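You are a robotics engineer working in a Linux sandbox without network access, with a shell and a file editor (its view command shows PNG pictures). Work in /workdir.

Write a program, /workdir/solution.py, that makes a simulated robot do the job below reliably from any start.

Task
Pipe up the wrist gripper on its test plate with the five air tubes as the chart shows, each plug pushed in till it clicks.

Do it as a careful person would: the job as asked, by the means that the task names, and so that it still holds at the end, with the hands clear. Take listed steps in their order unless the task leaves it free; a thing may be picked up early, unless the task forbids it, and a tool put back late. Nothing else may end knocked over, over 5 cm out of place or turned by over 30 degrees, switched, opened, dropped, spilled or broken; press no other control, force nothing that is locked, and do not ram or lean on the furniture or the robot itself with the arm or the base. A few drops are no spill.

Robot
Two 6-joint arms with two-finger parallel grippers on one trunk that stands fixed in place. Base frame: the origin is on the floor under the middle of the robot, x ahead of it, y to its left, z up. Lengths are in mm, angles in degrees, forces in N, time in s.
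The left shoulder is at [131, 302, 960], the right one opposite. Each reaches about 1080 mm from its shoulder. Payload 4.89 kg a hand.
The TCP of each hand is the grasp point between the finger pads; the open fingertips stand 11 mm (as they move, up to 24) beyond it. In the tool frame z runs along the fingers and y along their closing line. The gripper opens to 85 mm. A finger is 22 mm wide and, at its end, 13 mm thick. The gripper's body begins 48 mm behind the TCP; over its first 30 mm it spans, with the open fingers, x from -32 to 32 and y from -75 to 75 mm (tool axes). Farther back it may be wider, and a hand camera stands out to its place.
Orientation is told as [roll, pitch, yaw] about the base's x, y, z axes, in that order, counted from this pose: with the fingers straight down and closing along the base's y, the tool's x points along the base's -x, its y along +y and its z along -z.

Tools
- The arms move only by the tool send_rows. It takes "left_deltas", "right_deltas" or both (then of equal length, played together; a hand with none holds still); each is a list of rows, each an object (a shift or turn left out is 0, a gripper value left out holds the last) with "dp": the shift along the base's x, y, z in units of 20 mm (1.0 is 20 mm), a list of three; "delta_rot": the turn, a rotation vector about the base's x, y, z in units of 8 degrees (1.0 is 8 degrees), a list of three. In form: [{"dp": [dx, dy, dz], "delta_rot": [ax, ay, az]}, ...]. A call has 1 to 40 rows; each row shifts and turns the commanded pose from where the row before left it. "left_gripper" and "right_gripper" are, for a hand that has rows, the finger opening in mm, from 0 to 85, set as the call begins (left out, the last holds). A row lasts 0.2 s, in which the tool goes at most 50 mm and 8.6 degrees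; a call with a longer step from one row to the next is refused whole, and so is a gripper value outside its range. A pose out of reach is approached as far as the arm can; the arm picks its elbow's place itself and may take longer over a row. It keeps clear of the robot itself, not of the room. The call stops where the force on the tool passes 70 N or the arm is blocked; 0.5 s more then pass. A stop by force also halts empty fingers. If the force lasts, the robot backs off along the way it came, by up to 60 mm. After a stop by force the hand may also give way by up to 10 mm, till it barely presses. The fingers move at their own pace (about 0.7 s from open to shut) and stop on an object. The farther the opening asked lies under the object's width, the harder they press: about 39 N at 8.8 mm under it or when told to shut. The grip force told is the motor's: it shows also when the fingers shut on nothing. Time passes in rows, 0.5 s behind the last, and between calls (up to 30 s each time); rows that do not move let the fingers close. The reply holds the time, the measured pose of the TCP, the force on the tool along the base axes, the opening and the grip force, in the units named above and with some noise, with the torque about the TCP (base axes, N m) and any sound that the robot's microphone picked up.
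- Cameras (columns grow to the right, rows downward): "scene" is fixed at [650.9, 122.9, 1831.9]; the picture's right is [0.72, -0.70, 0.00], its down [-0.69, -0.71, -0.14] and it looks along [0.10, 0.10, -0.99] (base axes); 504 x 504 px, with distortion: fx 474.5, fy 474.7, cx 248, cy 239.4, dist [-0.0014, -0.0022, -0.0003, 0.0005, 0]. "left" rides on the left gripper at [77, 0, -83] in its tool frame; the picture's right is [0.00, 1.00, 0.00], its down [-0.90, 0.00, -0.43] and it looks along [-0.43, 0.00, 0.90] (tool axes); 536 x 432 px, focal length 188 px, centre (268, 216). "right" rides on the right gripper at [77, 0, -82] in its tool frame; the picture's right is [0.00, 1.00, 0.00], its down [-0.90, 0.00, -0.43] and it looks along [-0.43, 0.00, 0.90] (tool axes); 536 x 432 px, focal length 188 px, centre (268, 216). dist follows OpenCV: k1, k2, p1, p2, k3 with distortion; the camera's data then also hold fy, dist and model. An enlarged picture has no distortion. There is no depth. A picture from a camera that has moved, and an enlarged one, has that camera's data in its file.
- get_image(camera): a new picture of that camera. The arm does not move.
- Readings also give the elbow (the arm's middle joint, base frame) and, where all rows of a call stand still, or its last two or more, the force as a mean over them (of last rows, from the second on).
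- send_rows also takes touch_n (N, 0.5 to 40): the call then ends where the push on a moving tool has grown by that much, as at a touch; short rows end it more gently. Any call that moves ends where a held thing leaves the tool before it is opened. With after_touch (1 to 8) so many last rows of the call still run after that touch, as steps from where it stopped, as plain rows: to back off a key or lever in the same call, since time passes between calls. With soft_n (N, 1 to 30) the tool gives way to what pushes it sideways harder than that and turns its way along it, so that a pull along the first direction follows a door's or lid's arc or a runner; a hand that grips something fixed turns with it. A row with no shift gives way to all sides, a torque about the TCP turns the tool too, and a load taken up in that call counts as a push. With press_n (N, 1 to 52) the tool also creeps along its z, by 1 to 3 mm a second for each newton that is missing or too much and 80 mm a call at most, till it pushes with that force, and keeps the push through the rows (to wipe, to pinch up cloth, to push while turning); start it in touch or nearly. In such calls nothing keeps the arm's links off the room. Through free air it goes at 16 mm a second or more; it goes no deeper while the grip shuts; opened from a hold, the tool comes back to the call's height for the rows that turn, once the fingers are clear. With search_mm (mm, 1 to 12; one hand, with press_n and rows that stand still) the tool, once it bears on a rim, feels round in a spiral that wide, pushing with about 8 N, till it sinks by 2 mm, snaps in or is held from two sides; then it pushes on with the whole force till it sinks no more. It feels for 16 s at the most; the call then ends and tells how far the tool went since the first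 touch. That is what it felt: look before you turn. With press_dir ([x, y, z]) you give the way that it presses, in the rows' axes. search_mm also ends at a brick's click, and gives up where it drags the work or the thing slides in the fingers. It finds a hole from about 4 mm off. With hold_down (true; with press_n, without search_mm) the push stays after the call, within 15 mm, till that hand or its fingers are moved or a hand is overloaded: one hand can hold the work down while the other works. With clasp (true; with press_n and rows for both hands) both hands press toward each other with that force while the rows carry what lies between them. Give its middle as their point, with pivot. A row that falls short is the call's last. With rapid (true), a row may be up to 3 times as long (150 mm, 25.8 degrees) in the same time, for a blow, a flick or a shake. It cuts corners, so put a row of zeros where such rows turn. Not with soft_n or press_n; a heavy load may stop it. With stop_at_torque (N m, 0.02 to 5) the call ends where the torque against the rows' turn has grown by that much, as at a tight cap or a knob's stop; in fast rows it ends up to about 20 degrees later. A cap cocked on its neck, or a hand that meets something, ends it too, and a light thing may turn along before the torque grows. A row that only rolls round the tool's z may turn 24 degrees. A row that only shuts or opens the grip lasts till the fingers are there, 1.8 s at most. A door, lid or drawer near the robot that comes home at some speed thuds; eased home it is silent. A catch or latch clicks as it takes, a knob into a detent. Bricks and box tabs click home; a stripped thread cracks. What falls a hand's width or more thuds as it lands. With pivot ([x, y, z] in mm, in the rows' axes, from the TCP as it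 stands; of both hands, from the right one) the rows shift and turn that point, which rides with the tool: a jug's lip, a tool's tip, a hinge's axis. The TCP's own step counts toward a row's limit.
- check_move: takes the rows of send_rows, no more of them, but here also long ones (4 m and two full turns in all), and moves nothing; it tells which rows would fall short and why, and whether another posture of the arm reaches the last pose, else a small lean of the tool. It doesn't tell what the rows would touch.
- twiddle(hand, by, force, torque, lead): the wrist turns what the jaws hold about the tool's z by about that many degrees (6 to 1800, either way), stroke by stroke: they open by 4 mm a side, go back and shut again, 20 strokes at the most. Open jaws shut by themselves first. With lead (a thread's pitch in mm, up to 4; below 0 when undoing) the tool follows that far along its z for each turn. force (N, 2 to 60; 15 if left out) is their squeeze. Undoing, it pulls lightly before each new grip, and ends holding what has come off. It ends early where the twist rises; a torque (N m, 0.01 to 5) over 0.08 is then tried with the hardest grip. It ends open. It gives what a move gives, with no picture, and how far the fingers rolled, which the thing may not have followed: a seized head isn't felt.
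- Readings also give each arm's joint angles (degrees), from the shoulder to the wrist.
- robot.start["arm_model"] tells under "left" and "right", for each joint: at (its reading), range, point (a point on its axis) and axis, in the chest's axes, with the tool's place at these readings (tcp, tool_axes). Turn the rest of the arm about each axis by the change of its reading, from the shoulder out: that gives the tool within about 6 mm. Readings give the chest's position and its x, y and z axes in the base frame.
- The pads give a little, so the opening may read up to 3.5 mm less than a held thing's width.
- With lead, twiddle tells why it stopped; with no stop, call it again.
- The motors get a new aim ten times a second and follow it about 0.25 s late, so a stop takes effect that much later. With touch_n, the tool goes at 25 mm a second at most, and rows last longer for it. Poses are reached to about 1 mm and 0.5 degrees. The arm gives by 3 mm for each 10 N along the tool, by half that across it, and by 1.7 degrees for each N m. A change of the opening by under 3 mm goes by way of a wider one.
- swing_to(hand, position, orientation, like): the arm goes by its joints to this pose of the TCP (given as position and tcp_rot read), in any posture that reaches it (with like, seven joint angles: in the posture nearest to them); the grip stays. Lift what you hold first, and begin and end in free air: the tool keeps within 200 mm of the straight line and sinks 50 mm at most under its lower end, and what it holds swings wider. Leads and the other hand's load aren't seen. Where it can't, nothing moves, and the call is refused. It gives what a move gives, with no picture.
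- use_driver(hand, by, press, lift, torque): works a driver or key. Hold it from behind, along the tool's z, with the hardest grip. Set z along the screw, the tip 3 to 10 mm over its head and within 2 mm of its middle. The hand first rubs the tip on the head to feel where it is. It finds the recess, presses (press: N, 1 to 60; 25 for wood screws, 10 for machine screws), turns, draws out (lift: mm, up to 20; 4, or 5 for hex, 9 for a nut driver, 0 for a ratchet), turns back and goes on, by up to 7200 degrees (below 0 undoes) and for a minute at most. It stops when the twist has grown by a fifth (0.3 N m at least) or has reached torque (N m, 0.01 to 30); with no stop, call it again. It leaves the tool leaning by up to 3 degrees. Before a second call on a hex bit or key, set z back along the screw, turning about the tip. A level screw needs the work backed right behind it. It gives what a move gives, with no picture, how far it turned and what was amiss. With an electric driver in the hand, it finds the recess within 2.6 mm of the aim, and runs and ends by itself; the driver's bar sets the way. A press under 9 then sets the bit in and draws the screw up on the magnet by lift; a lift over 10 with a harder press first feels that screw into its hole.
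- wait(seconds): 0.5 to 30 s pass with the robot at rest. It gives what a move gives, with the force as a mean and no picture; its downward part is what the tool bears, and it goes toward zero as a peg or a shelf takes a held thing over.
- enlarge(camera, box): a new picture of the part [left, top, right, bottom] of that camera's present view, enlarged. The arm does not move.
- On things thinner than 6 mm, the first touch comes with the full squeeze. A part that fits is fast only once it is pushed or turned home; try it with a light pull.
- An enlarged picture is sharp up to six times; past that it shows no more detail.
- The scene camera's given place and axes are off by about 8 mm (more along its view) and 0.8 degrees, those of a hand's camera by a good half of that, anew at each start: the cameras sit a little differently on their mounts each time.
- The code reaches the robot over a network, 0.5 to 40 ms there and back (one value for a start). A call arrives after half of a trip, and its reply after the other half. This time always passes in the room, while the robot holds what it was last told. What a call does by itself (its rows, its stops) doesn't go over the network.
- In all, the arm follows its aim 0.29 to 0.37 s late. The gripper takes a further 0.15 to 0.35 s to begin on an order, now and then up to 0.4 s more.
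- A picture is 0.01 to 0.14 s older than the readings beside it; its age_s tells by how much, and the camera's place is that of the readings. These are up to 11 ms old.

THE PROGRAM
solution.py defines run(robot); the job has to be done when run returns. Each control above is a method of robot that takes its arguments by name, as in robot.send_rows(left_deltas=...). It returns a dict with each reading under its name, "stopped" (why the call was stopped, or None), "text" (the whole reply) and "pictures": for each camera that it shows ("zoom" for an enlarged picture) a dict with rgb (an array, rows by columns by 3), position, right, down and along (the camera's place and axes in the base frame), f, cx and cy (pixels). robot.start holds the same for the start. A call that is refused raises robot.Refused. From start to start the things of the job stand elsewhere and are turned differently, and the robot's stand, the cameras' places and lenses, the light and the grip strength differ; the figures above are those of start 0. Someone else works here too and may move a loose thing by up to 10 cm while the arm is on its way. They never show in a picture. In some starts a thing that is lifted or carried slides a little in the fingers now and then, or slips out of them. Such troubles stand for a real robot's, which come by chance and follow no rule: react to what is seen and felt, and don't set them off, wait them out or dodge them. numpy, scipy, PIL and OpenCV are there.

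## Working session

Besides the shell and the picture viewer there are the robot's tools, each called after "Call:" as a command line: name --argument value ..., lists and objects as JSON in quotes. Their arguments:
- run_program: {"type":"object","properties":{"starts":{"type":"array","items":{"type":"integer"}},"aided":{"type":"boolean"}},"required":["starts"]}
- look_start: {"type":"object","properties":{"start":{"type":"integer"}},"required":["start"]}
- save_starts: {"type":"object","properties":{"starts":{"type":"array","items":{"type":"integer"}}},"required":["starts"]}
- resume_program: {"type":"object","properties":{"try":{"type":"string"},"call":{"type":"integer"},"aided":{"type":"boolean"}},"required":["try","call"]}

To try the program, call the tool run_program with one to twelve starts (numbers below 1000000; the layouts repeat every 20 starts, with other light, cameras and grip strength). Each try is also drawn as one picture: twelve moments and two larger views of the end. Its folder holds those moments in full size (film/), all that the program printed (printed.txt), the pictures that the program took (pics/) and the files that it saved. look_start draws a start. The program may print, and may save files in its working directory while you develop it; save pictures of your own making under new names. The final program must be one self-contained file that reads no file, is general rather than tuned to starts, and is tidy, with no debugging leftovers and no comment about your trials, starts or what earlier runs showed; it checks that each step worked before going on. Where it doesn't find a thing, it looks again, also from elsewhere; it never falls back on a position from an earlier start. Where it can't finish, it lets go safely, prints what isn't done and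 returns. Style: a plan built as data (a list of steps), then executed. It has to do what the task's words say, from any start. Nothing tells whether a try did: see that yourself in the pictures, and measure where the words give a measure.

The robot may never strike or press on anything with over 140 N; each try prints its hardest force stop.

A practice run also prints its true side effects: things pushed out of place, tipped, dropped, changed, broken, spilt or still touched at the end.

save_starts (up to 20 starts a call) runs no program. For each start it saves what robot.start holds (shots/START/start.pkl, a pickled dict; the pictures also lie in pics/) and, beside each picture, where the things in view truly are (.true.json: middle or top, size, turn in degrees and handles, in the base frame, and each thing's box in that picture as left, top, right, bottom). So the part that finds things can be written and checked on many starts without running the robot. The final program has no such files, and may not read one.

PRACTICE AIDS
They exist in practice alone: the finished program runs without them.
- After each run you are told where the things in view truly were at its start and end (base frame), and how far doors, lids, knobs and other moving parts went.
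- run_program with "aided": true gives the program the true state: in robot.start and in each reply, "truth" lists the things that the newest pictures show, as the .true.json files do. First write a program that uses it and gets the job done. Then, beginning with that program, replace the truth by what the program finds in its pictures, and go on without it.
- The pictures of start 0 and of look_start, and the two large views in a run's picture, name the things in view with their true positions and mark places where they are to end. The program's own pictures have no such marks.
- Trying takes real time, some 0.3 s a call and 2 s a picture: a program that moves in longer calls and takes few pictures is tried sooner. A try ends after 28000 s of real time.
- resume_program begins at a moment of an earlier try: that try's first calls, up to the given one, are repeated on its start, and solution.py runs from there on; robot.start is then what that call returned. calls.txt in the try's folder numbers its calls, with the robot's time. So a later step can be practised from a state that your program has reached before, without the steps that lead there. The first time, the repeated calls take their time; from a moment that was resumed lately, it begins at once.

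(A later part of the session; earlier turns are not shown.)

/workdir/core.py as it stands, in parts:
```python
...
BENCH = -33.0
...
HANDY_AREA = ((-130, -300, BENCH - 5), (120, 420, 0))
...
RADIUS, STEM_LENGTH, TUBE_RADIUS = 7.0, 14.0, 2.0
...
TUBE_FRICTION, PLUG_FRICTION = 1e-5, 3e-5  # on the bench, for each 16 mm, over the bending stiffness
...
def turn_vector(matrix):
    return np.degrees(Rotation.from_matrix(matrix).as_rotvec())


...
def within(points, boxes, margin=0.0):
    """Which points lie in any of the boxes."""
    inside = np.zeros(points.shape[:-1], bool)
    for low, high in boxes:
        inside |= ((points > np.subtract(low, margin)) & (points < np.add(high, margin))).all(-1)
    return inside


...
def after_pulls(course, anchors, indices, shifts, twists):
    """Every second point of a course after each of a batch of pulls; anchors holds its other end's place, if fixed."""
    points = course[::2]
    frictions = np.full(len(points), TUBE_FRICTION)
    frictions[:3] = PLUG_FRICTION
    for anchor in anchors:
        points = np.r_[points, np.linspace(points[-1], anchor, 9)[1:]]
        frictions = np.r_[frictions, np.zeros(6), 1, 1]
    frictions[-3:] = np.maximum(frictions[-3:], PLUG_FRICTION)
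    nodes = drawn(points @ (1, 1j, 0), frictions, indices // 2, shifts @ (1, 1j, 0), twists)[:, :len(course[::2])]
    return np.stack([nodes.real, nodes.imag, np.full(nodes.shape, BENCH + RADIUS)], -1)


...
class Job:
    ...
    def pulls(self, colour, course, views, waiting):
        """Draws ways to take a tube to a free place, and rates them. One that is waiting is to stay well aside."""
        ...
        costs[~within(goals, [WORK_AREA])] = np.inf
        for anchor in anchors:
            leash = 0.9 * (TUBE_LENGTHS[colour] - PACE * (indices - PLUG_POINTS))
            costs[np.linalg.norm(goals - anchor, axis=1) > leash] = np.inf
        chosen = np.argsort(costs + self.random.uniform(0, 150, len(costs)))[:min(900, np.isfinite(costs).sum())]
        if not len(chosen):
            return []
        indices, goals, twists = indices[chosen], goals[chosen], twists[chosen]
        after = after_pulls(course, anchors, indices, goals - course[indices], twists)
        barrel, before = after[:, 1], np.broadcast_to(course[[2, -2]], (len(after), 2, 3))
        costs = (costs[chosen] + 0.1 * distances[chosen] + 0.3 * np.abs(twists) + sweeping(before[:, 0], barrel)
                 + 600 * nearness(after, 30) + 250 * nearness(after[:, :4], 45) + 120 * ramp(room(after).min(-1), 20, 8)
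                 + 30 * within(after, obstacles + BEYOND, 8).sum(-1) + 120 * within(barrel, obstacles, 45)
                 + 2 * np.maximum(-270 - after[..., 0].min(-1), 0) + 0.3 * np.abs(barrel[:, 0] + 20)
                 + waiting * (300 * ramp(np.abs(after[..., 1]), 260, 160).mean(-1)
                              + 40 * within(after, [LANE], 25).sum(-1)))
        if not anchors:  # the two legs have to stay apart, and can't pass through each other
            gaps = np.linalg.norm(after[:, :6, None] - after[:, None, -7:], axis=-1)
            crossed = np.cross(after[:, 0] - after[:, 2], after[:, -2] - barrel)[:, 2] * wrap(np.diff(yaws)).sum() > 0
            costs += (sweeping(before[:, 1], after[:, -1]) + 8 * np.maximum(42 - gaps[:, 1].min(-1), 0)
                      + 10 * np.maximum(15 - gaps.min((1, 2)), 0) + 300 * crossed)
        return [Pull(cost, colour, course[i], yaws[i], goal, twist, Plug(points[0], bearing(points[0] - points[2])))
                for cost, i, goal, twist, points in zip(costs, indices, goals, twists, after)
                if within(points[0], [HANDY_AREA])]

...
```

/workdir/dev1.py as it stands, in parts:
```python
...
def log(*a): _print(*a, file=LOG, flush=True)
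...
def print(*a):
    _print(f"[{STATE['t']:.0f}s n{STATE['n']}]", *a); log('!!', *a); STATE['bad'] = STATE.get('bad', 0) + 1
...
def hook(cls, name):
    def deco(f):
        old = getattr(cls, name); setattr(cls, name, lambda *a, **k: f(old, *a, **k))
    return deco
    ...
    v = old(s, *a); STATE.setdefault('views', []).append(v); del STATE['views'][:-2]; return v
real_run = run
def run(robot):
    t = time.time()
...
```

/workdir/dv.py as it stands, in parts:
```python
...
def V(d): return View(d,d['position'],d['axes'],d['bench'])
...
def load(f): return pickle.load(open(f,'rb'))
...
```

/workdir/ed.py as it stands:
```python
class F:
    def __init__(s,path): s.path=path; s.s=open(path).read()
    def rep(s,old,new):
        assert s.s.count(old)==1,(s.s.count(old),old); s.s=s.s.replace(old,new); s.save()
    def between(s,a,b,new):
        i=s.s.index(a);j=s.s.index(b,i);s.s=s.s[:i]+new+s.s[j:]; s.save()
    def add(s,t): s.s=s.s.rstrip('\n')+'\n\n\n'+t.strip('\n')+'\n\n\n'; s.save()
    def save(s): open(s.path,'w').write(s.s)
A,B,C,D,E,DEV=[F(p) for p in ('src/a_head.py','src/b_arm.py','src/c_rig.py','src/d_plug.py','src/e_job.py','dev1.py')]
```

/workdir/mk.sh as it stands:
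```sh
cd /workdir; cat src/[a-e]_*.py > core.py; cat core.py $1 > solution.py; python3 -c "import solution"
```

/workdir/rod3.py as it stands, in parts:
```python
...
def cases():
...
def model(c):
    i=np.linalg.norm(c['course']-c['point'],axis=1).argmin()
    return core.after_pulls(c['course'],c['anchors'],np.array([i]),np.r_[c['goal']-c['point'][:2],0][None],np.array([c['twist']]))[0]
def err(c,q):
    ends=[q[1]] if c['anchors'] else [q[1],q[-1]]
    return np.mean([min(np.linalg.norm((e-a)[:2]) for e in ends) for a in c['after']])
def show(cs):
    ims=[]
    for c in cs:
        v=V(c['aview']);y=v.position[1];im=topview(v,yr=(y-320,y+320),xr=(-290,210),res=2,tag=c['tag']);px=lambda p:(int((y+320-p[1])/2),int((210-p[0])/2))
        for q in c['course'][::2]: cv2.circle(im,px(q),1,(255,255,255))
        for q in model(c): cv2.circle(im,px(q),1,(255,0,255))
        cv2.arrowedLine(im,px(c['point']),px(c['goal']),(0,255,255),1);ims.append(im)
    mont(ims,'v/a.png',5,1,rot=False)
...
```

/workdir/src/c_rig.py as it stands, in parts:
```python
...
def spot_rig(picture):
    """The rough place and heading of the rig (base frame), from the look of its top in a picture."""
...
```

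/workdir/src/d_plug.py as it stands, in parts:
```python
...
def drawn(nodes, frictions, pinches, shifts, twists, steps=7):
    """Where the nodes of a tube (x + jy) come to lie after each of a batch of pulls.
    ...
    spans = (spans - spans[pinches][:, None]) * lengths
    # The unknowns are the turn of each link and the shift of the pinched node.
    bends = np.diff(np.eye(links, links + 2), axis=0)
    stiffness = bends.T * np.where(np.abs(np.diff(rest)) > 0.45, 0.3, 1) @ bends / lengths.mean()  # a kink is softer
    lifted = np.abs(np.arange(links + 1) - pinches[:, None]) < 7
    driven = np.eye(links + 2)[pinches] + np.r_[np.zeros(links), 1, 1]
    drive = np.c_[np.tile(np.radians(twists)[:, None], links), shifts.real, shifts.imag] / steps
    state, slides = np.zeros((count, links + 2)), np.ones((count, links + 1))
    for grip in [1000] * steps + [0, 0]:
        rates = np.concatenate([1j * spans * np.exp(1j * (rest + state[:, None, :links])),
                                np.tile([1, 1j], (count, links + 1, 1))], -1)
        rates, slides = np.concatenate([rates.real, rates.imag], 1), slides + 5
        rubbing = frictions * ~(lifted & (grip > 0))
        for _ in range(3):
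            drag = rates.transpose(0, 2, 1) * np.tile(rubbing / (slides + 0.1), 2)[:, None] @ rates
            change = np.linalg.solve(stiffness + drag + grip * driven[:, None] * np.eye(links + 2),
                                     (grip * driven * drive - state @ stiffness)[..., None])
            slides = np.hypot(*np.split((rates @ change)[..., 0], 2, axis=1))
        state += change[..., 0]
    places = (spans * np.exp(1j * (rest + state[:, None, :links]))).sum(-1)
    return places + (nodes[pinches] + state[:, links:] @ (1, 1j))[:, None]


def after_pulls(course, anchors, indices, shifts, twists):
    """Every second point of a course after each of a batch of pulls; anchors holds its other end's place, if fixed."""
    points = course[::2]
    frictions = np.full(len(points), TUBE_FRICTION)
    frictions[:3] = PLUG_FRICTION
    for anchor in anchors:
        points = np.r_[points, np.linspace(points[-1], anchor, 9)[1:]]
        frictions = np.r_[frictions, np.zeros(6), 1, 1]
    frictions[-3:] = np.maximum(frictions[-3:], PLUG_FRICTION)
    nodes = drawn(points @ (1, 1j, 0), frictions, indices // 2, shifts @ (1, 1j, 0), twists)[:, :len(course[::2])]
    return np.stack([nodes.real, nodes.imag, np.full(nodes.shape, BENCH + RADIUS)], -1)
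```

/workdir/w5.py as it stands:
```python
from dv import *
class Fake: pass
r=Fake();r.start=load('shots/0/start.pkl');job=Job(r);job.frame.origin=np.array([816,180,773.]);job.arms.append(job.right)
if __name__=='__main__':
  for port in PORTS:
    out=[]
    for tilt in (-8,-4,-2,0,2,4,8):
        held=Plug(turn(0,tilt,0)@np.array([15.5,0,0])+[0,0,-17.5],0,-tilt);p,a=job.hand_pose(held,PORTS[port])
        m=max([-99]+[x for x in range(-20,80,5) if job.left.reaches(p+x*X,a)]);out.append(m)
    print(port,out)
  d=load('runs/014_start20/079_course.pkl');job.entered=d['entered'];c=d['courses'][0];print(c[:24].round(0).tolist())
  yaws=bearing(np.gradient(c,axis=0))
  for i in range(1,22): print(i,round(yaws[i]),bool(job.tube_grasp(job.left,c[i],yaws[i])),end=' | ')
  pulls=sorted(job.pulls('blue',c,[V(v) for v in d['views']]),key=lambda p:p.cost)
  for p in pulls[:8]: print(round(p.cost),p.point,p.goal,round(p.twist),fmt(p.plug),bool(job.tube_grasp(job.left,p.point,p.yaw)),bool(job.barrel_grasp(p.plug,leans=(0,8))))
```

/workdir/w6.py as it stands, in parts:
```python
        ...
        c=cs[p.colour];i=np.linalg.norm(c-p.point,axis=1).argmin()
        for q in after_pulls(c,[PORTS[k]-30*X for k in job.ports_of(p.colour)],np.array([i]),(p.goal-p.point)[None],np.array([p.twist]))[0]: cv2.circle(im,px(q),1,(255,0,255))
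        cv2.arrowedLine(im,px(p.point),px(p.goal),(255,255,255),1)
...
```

View /workdir/v/a.png

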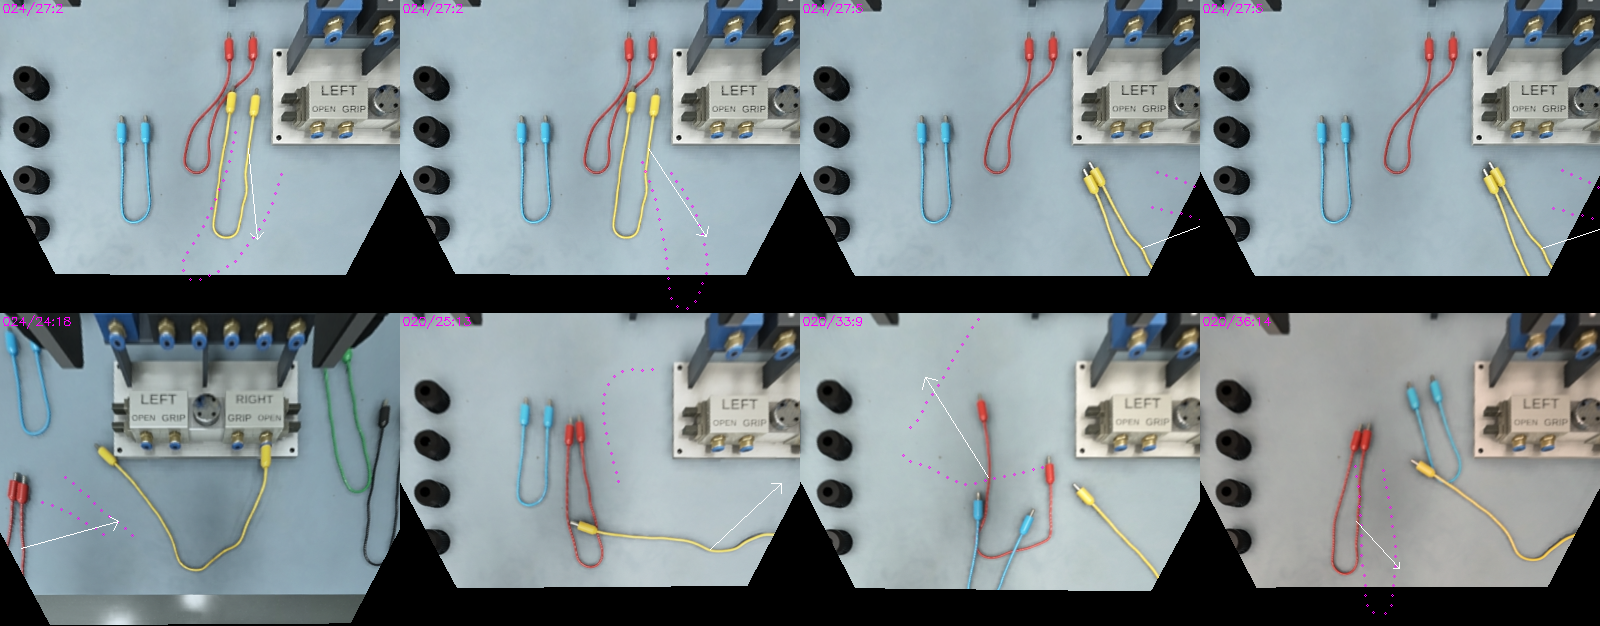

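```bash
cd /workdir && cat rod3.py; cat > rod5.py <<'EOF'
from w5 import *
import core
old=core.drawn
def spy(nodes,*a,**k):
    r=old(nodes,*a,**k);spy.last=(nodes,r,a);return r
core.drawn=spy
for f in ('runs/020_start30/023_course.pkl','runs/020_start36/024_course.pkl','runs/020_start35/019_course.pkl','runs/020_start33/005_course.pkl'):
    d=load(f);job.entered=d['entered'];colour=d['colour'];views=[V(v) for v in d['views']];c=d['courses'][0]
    ps=job.pulls(colour,c,views,False);nodes,r,(fr,pin,sh,tw)=spy.last
    move=np.abs(r-nodes);print(f,colour,len(c),'anchor moved',np.percentile(move[:,-1],[50,90,99,100]),'excess',np.percentile(move.max(1)-np.abs(sh),[50,90,99,100]), 'pinch miss',np.percentile(np.abs(r[np.arange(len(r)),pin]-nodes[pin]-sh),[50,90,99,100]))
    print(np.round(nodes).tolist())
EOF
python3 rod5.py
```

```text
from w5 import *
import re, core
def cases():
    out=[]
    for lg in sorted(glob.glob('runs/01[4-9]_*/log.txt')+glob.glob('runs/0[2-9]*/log.txt')):
        L=open(lg).read().split('\n');r=lg[:-8]
        for i,l in enumerate(L):
            m=re.match(r' +pull \d+ (\w+ )?(left|right) cost \S+ \[(.*?)\] -> \[(.*?)\] twist (\S+)',l)
            if not m or len(L)<i+5 or 'tube' not in L[i+1] or 'take' not in L[i+2] or ' over' not in L[i+3]: continue
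            n=int(L[i+1].split()[0]);t=load(glob.glob(f'{r}/{n:03d}_*')[0]);colour=t['colour']
            d=[x for x in (load(glob.glob(f'{r}/{k:03d}_*')[0]) for k in (n-1,n-2,n-3,n-4) if k>0) if 'courses' in x and x['colour']==colour][0];a=load(glob.glob(f'{r}/{n+1:03d}_*')[0])
            job.entered=d['entered'];views=[V(v) for v in d['views']]
            loose=lambda x:[P(p) for p in x['truth'][colour] if all(np.linalg.norm(p['front']-PORTS[k])>20 for k in x['entered'])]
            plugs=job.loose_plugs(views[0],colour)[:2-len(job.ports_of(colour))];c=job.free_course(colour,plugs,views[0])
            if c is None or not loose(a): continue
            c=raise_course(c,views,colour);point=np.array(m[3].split(),float);goal=np.array(m[4].split(),float)
            if np.linalg.norm(c-point,axis=1).min()>10: continue
            out.append(dict(tag=f'{r[5:].replace("_start","/")}:{n} {colour}',course=c,point=point,goal=goal,twist=float(m[5]),after=[p.at(-8) for p in loose(a)],anchors=[PORTS[k]-30*X for k in job.ports_of(colour)],aview=a['view'],bview=d['views'][0],colour=colour))
    return out
def model(c):
    i=np.linalg.norm(c['course']-c['point'],axis=1).argmin()
    return core.after_pulls(c['course'],c['anchors'],np.array([i]),np.r_[c['goal']-c['point'][:2],0][None],np.array([c['twist']]))[0]
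def err(c,q):
    ends=[q[1]] if c['anchors'] else [q[1],q[-1]]
    return np.mean([min(np.linalg.norm((e-a)[:2]) for e in ends) for a in c['after']])
def show(cs):
    ims=[]
    for c in cs:
        v=V(c['aview']);y=v.position[1];im=topview(v,yr=(y-320,y+320),xr=(-290,210),res=2,tag=c['tag']);px=lambda p:(int((y+320-p[1])/2),int((210-p[0])/2))
        for q in c['course'][::2]: cv2.circle(im,px(q),1,(255,255,255))
        for q in model(c): cv2.circle(im,px(q),1,(255,0,255))
        cv2.arrowedLine(im,px(c['point']),px(c['goal']),(0,255,255),1);ims.append(im)
    mont(ims,'v/a.png',5,1,rot=False)
if __name__=='__main__':
    cs=cases();pickle.dump(cs,open('cases.pkl','wb'));print(len(cs))
    for f in (1e-6,3e-6,7e-6,1.5e-5,3e-5):
        row=[]
        for F in (1e-5,3e-5,5e-5,1e-4,2e-4):
            core.TUBE_FRICTION,core.PLUG_FRICTION=f,F;row.append(round(np.mean([min(err(c,model(c)),80) for c in cs]),1))
        print(f,row)
    core.TUBE_FRICTION,core.PLUG_FRICTION=TUBE_FRICTION,PLUG_FRICTION
    print([(c['tag'],round(err(c,model(c)))) for c in cs]);show(cs)
runs/020_start30/023_course.pkl red 32 anchor moved [ 16.2 158.7 344.7 785.8] excess [  1.9  82.6 233.3 613.5] pinch miss [ 25.2 203.  301.6 656.9]
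[265j, (-9+252j), (-18+239j), (-27+227j), (-36+214j), (-46+202j), (-55+190j), (-66+178j), (-77+167j), (-88+157j), (-100+148j), (-111+137j), (-123+126j), (-137+119j), (-151+113j), (-163+103j), (-146+85j), (-130+66j), (-113+47j), (-97+29j), (-80+10j), (-63-9j), (-47-27j), (-30-46j)]
runs/020_start36/024_course.pkl yellow 32 anchor moved [ 27.1 175.1 319.2 669.4] excess [ -1.9 119.6 250.7 746.5] pinch miss [ 51.6 206.7 308.2 701.9]
[(-5+242j), (-14+229j), (-22+215j), (-31+202j), (-40+189j), (-49+176j), (-58+162j), (-68+150j), (-77+137j), (-87+124j), (-98+112j), (-109+101j), (-121+91j), (-135+83j), (-150+76j), (-160+64j), (-144+45j), (-127+26j), (-111+7j), (-95-12j), (-79-31j), (-62-50j), (-46-69j), (-30-88j)]
runs/020_start35/019_course.pkl red 32 anchor moved [ 48.4 207.2 397.8 681.3] excess [ -1.1 155.1 301.1 803.3] pinch miss [ 73.7 220.1 311.9 730.1]
[(-3+304j), (-13+292j), (-23+279j), (-34+267j), (-43+254j), (-55+244j), (-65+232j), (-74+219j), (-84+206j), (-93+193j), (-102+180j), (-110+167j), (-119+153j), (-129+141j), (-141+130j), (-152+119j), (-137+99j), (-122+78j), (-106+57j), (-91+37j), (-76+16j), (-61-5j), (-45-25j), (-30-46j)]
runs/020_start33/005_course.pkl red 63 anchor moved [ 39.  144.  230.9 244.1] excess [12.4 46.  66.7 75.2] pinch miss [ 6.7 17.  27.5 35.7]
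[(101+256j), (87+262j), (72+268j), (57+273j), (43+280j), (30+287j), (15+292j), (-0+298j), (-15+304j), (-29+311j), (-43+318j), (-57+325j), (-72+332j), (-87+338j), (-101+345j), (-110+358j), (-107+373j), (-94+381j), (-78+378j), (-64+372j), (-48+368j), (-33+363j), (-19+356j), (-5+348j), (9+340j), (22+332j), (37+326j), (51+319j), (63+312j), (78+305j), (92+298j), (107+293j)]
```

```bash
cd /workdir && cat > rod6.py <<'EOF'
from rod3 import *
cs=cases();pickle.dump(cs,open('cases.pkl','wb'));print(len(cs))
old=core.drawn
def spy(nodes,*a,**k):
    r=old(nodes,*a,**k);spy.last=(nodes,r);return r
core.drawn=spy
print('free',np.round([err(c,model(c)) for c in cs if not c['anchors']]))
an=[c for c in cs if c['anchors']]
for c in an:
    e=err(c,model(c));n,r=spy.last;print(c['tag'],round(e),'anchor',round(abs(r[0,-1]-n[-1])),'moved',round(np.linalg.norm((c['course'][2]-c['after'][0])[:2])))
show(an[:20])
EOF
python3 rod6.py
```

```text
99
free [ 31.  17.  13.  34.  10.  13.  39.  28.  39.  20.  13.   7.  22.  15.  17.  29.  17.  19.  28.  22.  13.  30.  28.  61.  29.  23.  49.   7.  18.  26.  27.  12.  14.  25.  20.  13.  16.  13.  59.
  29.   9.  12.  24.   9.  21.  25.  18.   6.  19.  81.  18.  85.  18.  23.  33.  23.   8.  24.  51.  23.  22.  30.  40.  81.  49.  17. 121.  14.  10.  20.  15.  13.  32.  27.  24.  26.  15.  11.
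  17.]
014/20:31 green 26 anchor 21 moved 82
014/20:150 blue 35 anchor 33 moved 70
014/20:157 blue 15 anchor 18 moved 64
014/20:162 red 38 anchor 132 moved 119
014/20:178 yellow 58 anchor 153 moved 143
014/23:118 yellow 63 anchor 50 moved 90
014/23:163 black 94 anchor 12 moved 107
018/23:18 red 24 anchor 159 moved 30
019/28:26 yellow 90 anchor 24 moved 171
019/31:30 yellow 168 anchor 235 moved 72
019/31:37 red 74 anchor 157 moved 93
019/41:41 green 114 anchor 206 moved 57
020/24:9 yellow 4 anchor 4 moved 36
020/30:25 red 153 anchor 64 moved 54
020/30:32 red 120 anchor 255 moved 92
020/30:35 red 70 anchor 181 moved 136
020/35:21 red 41 anchor 28 moved 104
020/35:33 red 30 anchor 13 moved 79
020/36:26 yellow 71 anchor 155 moved 40
024/24:25 yellow 28 anchor 6 moved 61
```

View /workdir/v/a.png

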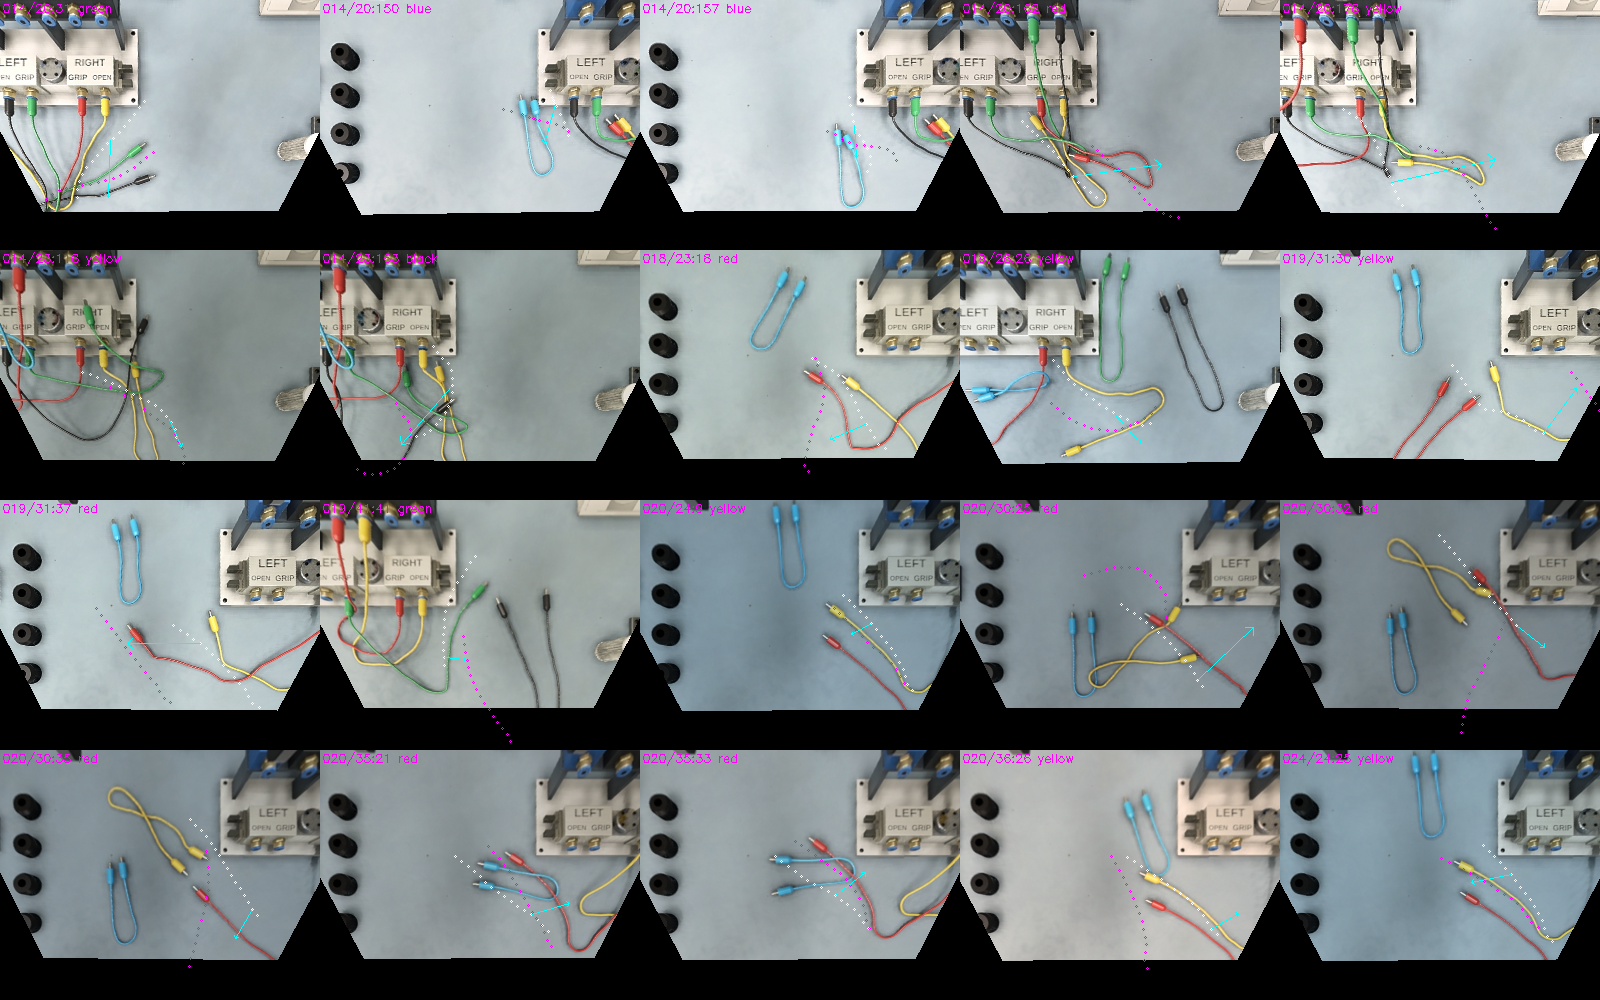

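```bash
cd /workdir && python3 - <<'EOF'
from ed import *
D.rep('''        state += change[..., 0]
''','''        state += change[..., 0] / np.maximum(np.abs(change[:, :links]).max(1) / 0.25, 1)
''')
D.rep("for grip in [1000] * steps + [0, 0]:","for grip in [1000] * steps + [0] * 4:")
D.between("def after_pulls(", "    frictions[-3:]", '''def after_pulls(course, anchors, indices, shifts, twists):
    """Every second point of a course after each of a batch of pulls, and which of the pulls are possible.

    Anchors holds the place of the tube's other end if that is plugged in.
    """
    points = course[::2]
    frictions = np.full(len(points), TUBE_FRICTION)
    frictions[:3] = PLUG_FRICTION
    for anchor in anchors:  # it leaves the port straight and curves round to the end of the course
        share = np.linspace(0, 1, 11)[1:, None]
        bow = (1 - share) ** 2 * points[-1] + 2 * share * (1 - share) * (anchor - 110 * X) + share ** 2 * anchor
        points, frictions = np.r_[points, bow], np.r_[frictions, np.zeros(8), 1, 1]
''')
D.between("    nodes = drawn(points", "\n\n", '''    nodes = drawn(points @ (1, 1j, 0), frictions, indices // 2, shifts @ (1, 1j, 0), twists)
    after = np.stack([nodes.real, nodes.imag, np.full(nodes.shape, BENCH + RADIUS)], -1)
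    torn = np.linalg.norm((after[:, -1] - points[-1])[:, :2], axis=1) > 15
    return after[:, :len(course[::2])], ~(torn & bool(anchors))''')
E.rep("after = after_pulls(course, anchors,", "after, possible = after_pulls(course, anchors,")
E.rep('''                for cost, i, goal, twist, points in zip(costs, indices, goals, twists, after)
                if within(points[0], [HANDY_AREA])]''','''                for cost, i, goal, twist, points, fine in zip(costs, indices, goals, twists, after, possible)
                if fine and within(points[0], [HANDY_AREA])]''')
EOF
sh mk.sh; tail -22 src/d_plug.py; sed -i 's/np.array(\[c\[.twist.\]\]))\[0\]$/np.array([c["twist"]]))[0][0]/' rod3.py; sed -i 's/np.array(\[p.twist\]))\[0\]:/np.array([p.twist]))[0][0]:/' w6.py; sed -i 's/^cs=cases();pickle.dump(cs,open(.cases.pkl.,.wb.));/cs=load("cases.pkl");/' rod6.py; python3 rod6.py; python3 rod5.py | grep anchor
```

```text
    return places + (nodes[pinches] + state[:, links:] @ (1, 1j))[:, None]


def after_pulls(course, anchors, indices, shifts, twists):
    """Every second point of a course after each of a batch of pulls, and which of the pulls are possible.

    Anchors holds the place of the tube's other end if that is plugged in.
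    """
    points = course[::2]
    frictions = np.full(len(points), TUBE_FRICTION)
    frictions[:3] = PLUG_FRICTION
    for anchor in anchors:  # it leaves the port straight and curves round to the end of the course
        share = np.linspace(0, 1, 11)[1:, None]
        bow = (1 - share) ** 2 * points[-1] + 2 * share * (1 - share) * (anchor - 110 * X) + share ** 2 * anchor
        points, frictions = np.r_[points, bow], np.r_[frictions, np.zeros(8), 1, 1]
    frictions[-3:] = np.maximum(frictions[-3:], PLUG_FRICTION)
    nodes = drawn(points @ (1, 1j, 0), frictions, indices // 2, shifts @ (1, 1j, 0), twists)
    after = np.stack([nodes.real, nodes.imag, np.full(nodes.shape, BENCH + RADIUS)], -1)
    torn = np.linalg.norm((after[:, -1] - points[-1])[:, :2], axis=1) > 15
    return after[:, :len(course[::2])], ~(torn & bool(anchors))


99
free [ 42.  17.  15.  33.  16.  13.  49.  26.  37.  20.  26.  10.  23.  23.  15.  48.  17.  27.  40.  37.  19.  38.  28.  62.  29.  23.  49.   7.  19.  25.  26.  12.  14.  25.  20.  13.  21.  14.  59.
  27.   9.   9.  23.  21.  22.  24.  18.   5.  23.  81.  20.  85.  20.  29.  33.  24.   8.  24.  50.  26.  23.  34.  39.  78.  49.  17. 121.  19.  10.  22.  14.  12.  46.  27.  23.  25.  15.  21.
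  17.]
014/20:31 green 22 anchor 14 moved 82
014/20:150 blue 29 anchor 8 moved 70
014/20:157 blue 13 anchor 11 moved 64
014/20:162 red 111 anchor 10 moved 119
014/20:178 yellow 110 anchor 19 moved 143
014/23:118 yellow 70 anchor 6 moved 90
014/23:163 black 96 anchor 11 moved 107
018/23:18 red 32 anchor 13 moved 30
019/28:26 yellow 121 anchor 10 moved 171
019/31:30 yellow 84 anchor 13 moved 72
019/31:37 red 26 anchor 31 moved 93
019/41:41 green 60 anchor 15 moved 57
020/24:9 yellow 3 anchor 3 moved 36
020/30:25 red 57 anchor 18 moved 54
020/30:32 red 51 anchor 10 moved 92
020/30:35 red 120 anchor 18 moved 136
020/35:21 red 39 anchor 7 moved 104
020/35:33 red 29 anchor 5 moved 79
020/36:26 yellow 18 anchor 12 moved 40
024/24:25 yellow 27 anchor 5 moved 61
runs/020_start30/023_course.pkl red 32 anchor moved [ 7.1 17.6 24.8 31.8] excess [-11.1  33.2  62.1  67.7] pinch miss [ 27.1  98.3 148.  170.6]
runs/020_start36/024_course.pkl yellow 32 anchor moved [ 8.1 18.2 23.6 26.9] excess [-17.   17.9  63.7  73.1] pinch miss [ 41.7 103.9 147.8 170.1]
runs/020_start35/019_course.pkl red 32 anchor moved [10.4 21.1 26.3 33.3] excess [-21.2   3.9  37.3  62. ] pinch miss [ 49.7 103.1 146.2 155.9]
runs/020_start33/005_course.pkl red 63 anchor moved [ 38.7 137.9 216.7 240.8] excess [ 9.6 44.2 64.3 75.2] pinch miss [ 9.6 24.8 46.9 71.4]
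```

View /workdir/v/a.png

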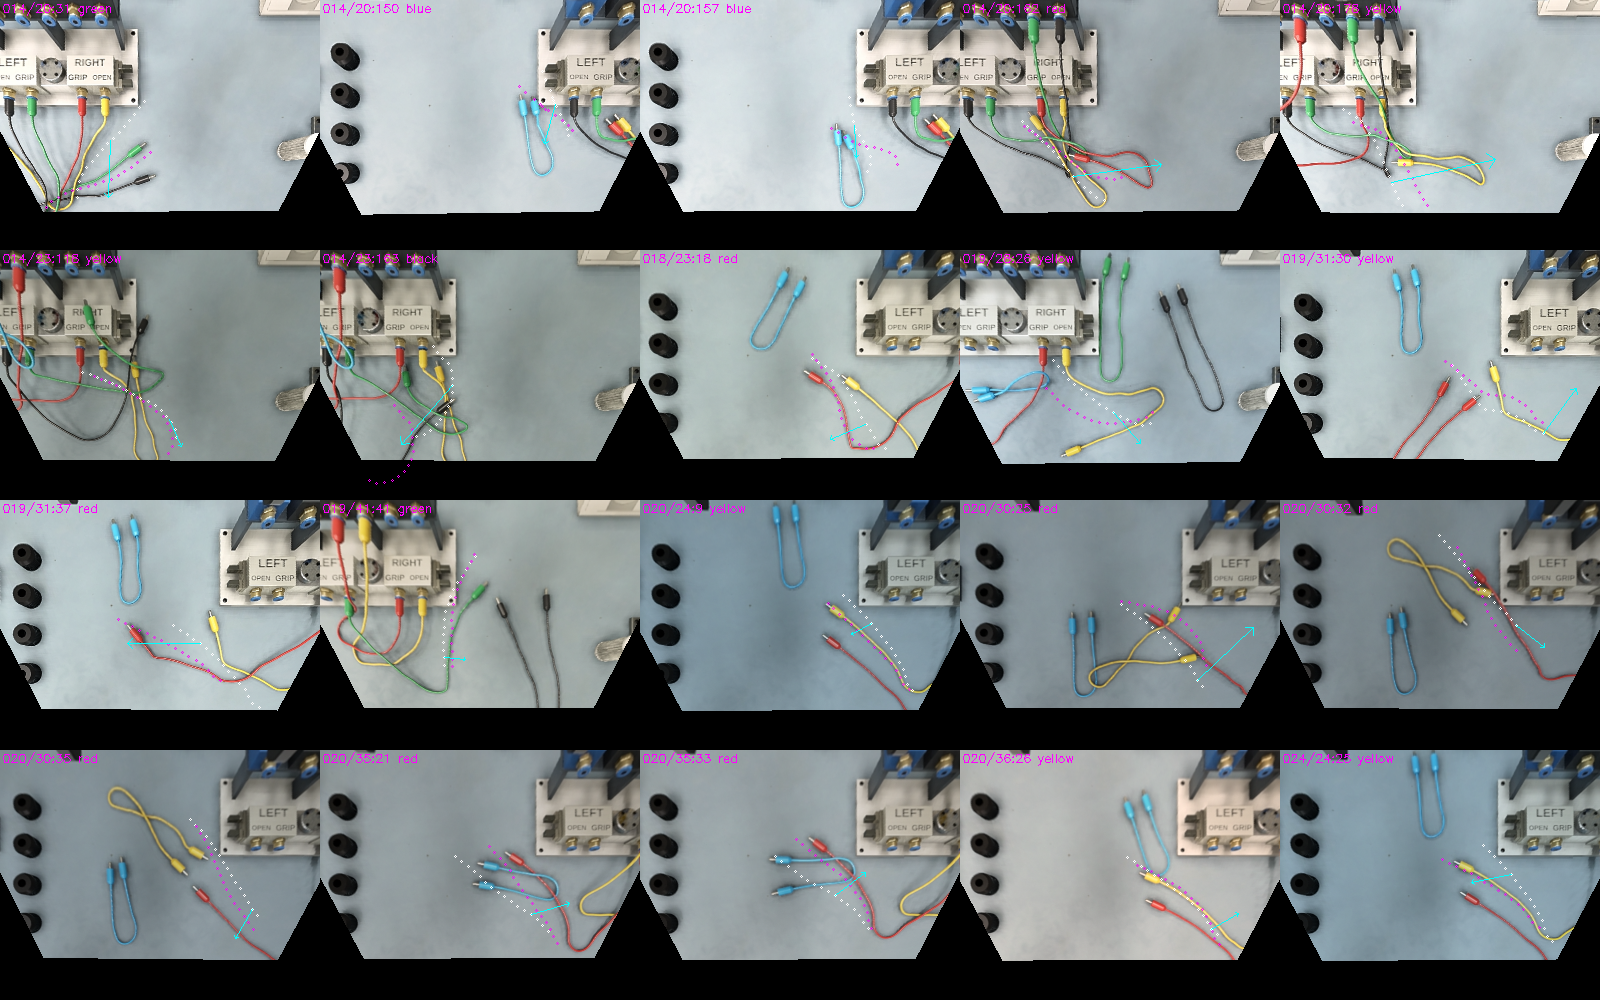

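```bash
cd /workdir && python3 - <<'EOF'
from ed import *
D.rep("for grip in [1000] * steps + [0] * 4:","for grip in [1000] * steps + [0, 0]:")
D.between('''    """Every second point of a course after each''', "    points = course[::2]", '''    """Every second point of a course after each of a batch of pulls; anchors holds its other end, if that is fixed."""
''')
D.between("    nodes = drawn(points", "\n\n", '''    nodes = drawn(points @ (1, 1j, 0), frictions, indices // 2, shifts @ (1, 1j, 0), twists)[:, :len(course[::2])]
    return np.stack([nodes.real, nodes.imag, np.full(nodes.shape, BENCH + RADIUS)], -1)''')
E.rep("after, possible = after_pulls(course, anchors,", "after = after_pulls(course, anchors,")
E.rep('''                for cost, i, goal, twist, points, fine in zip(costs, indices, goals, twists, after, possible)
                if fine and within(points[0], [HANDY_AREA])]''','''                for cost, i, goal, twist, points in zip(costs, indices, goals, twists, after)
                if within(points[0], [HANDY_AREA])]''')
DEV.rep("real_run = run\n", '''@hook(Job, 'wide_pictures')
def _(old, s):
    skip = 2 if int(s.robot.start['right_position'][0]) % 3 == 0 else 0
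    for i, p in enumerate(old(s)):
        if i >= skip:
            pickle.dump(p, open(f'wide{i}.pkl', 'wb')); log('wide', i); yield p
real_run = run
''')
EOF
sh mk.sh; sed -i 's/\[0\]\[0\]$/[0]/' rod3.py; sed -i 's/))\[0\]\[0\]:/))[0]:/' w6.py; python3 rod6.py | tr '\n' ';'; python3 rod5.py | grep anchor; python3 - <<'EOF'
from dv import *
import os,time
for s in sorted(map(int,os.listdir('shots'))):
    st=load(f'shots/{s}/start.pkl');t=time.time()
    o,a=spot_rig(st['pictures']['scene']);print(s,o[:2],round(turn_vector(a)[2]),end=' | ')
print(time.time()-t)
EOF
sh mk.sh dev1.py; rm -f log.txt
```

```text
99;free [ 43.  17.  15.  34.  17.  13.  50.  25.  39.  20.  24.  10.  23.  23.  17.  47.  17.  27.  40.  36.  19.  39.  28.  62.  29.  23.  49.   7.  18.  26.  27.  12.  14.  24.  20.  13.  21.  13.  59.;  28.   9.   9.  22.  21.  21.  25.  18.   6.  24.  81.  18.  85.  20.  29.  32.  23.   8.  24.  50.  26.  22.  34.  39.  79.  50.  17. 121.  19.  10.  22.  15.  13.  45.  27.  24.  26.  15.  20.;  17.];014/20:31 green 14 anchor 12 moved 82;014/20:150 blue 24 anchor 7 moved 70;014/20:157 blue 13 anchor 9 moved 64;014/20:162 red 96 anchor 8 moved 119;014/20:178 yellow 109 anchor 19 moved 143;014/23:118 yellow 67 anchor 5 moved 90;014/23:163 black 96 anchor 11 moved 107;018/23:18 red 33 anchor 10 moved 30;019/28:26 yellow 114 anchor 9 moved 171;019/31:30 yellow 77 anchor 10 moved 72;019/31:37 red 33 anchor 27 moved 93;019/41:41 green 60 anchor 15 moved 57;020/24:9 yellow 4 anchor 3 moved 36;020/30:25 red 42 anchor 14 moved 54;020/30:32 red 40 anchor 8 moved 92;020/30:35 red 120 anchor 18 moved 136;020/35:21 red 39 anchor 7 moved 104;020/35:33 red 29 anchor 5 moved 79;020/36:26 yellow 17 anchor 9 moved 40;024/24:25 yellow 28 anchor 5 moved 61;runs/020_start30/023_course.pkl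 red 32 anchor moved [ 6.5 14.8 22.1 27.1] excess [-7.5 32.5 61.6 68.2] pinch miss [ 18.3  56.7 101.1 126. ]
runs/020_start36/024_course.pkl yellow 32 anchor moved [ 7.1 14.6 19.2 21.4] excess [-12.3  16.5  63.2  72.6] pinch miss [ 28.7  59.   97.1 124.1]
runs/020_start35/019_course.pkl red 32 anchor moved [ 8.9 17.  21.6 28.7] excess [-16.3   3.8  35.5  60.6] pinch miss [ 36.1  59.4 100.8 121.5]
runs/020_start33/005_course.pkl red 63 anchor moved [ 37.8 137.8 215.6 240.8] excess [ 8.8 43.8 64.9 75.2] pinch miss [ 7.9 20.5 40.3 60.2]
0 [832. 182.] 0 | 1 [820. 176.] 0 | 2 [808. 188.] 0 | 3 [826. 170.] 0 | 4 [820. 170.] 0 | 5 [814. 170.] 0 | 6 [802. 242.] 0 | 7 [802. 176.] 0 | 8 [802. 194.] 0 | 9 [802. 170.] 0 | 10 [820. 182.] 0 | 11 [802. 176.] 0 | 12 [790. 182.] 0 | 13 [814. 206.] -3 | 14 [808. 176.] 0 | 15 [814. 176.] 0 | 16 [802. 164.] 0 | 17 [814. 194.] 0 | 18 [820. 200.] 0 | 19 [796. 194.] 0 | 27 [820. 182.] 0 | 37 [814. 212.] 0 | 57 [814. 194.] 0 | 77 [814. 206.] 0 | 97 [820. 170.] 0 | 100 [820. 182.] 0 | 101 [820. 176.] 0 | 102 [808. 176.] 0 | 103 [808. 188.] 0 | 104 [814. 182.] 0 | 105 [802. 170.] 0 | 106 [814. 242.] 0 | 107 [802. 176.] 0 | 108 [790. 164.] 0 | 109 [808. 176.] 0 | 110 [826. 164.] 0 | 111 [826. 182.] 0 | 112 [820. 182.] 0 | 113 [826. 170.] 0 | 114 [820. 188.] 0 | 115 [802. 176.] 0 | 4.276817083358765
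```

```bash
cd /workdir && for l in 0.25 0.35 0.5 0.7; do sed -i "s/max(1) \/ [0-9.]*, 1)/max(1) \/ $l, 1)/" src/d_plug.py; sh mk.sh; python3 - <<'EOF'
from rod3 import *
cs=load('cases.pkl');print(np.mean([min(err(c,model(c)),80) for c in cs if not c['anchors']]).round(1),np.mean([min(err(c,model(c)),120) for c in cs if c['anchors']]).round(1))
EOF
python3 rod5.py | grep anchor | cut -c42- | head -2; done
```

```text
27.7 52.7
chor moved [ 6.5 14.8 22.1 27.1] excess [-7.5 32.5 61.6 68.2] pinch miss [ 18.3  56.7 101.1 126. ]
 anchor moved [ 7.1 14.6 19.2 21.4] excess [-12.3  16.5  63.2  72.6] pinch miss [ 28.7  59.   97.1 124.1]
25.8 51.5
chor moved [ 7.8 20.3 33.6 38.2] excess [-8.3 33.2 61.7 68.2] pinch miss [ 21.6  66.7  88.8 101.4]
 anchor moved [ 9.1 19.2 28.8 33. ] excess [-13.1  17.7  63.4  72.6] pinch miss [ 33.5  70.3  85.9 103.9]
25.4 50.1
chor moved [ 9.3 26.9 45.4 52.1] excess [-8.  33.2 62.  68.2] pinch miss [ 23.   87.4 111.4 120.2]
 anchor moved [10.9 26.5 42.8 55.4] excess [-12.6  18.3  64.1  72.6] pinch miss [ 36.2  94.2 110.8 116.4]
25.4 47.9
chor moved [10.  34.  59.  67.3] excess [-7.5 33.2 62.3 68.2] pinch miss [ 23.  105.4 143.7 152.1]
 anchor moved [12.  32.6 57.6 81.5] excess [-12.2  18.7  64.1  72.6] pinch miss [ 37.4 113.3 144.  154.5]
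```

```bash
cd /workdir && sed -i "s/max(1) \/ [0-9.]*, 1)/max(1) \/ 0.4, 1)/" src/d_plug.py; sh mk.sh dev1.py; rm -f log.txt
```

```text
(no output)
```

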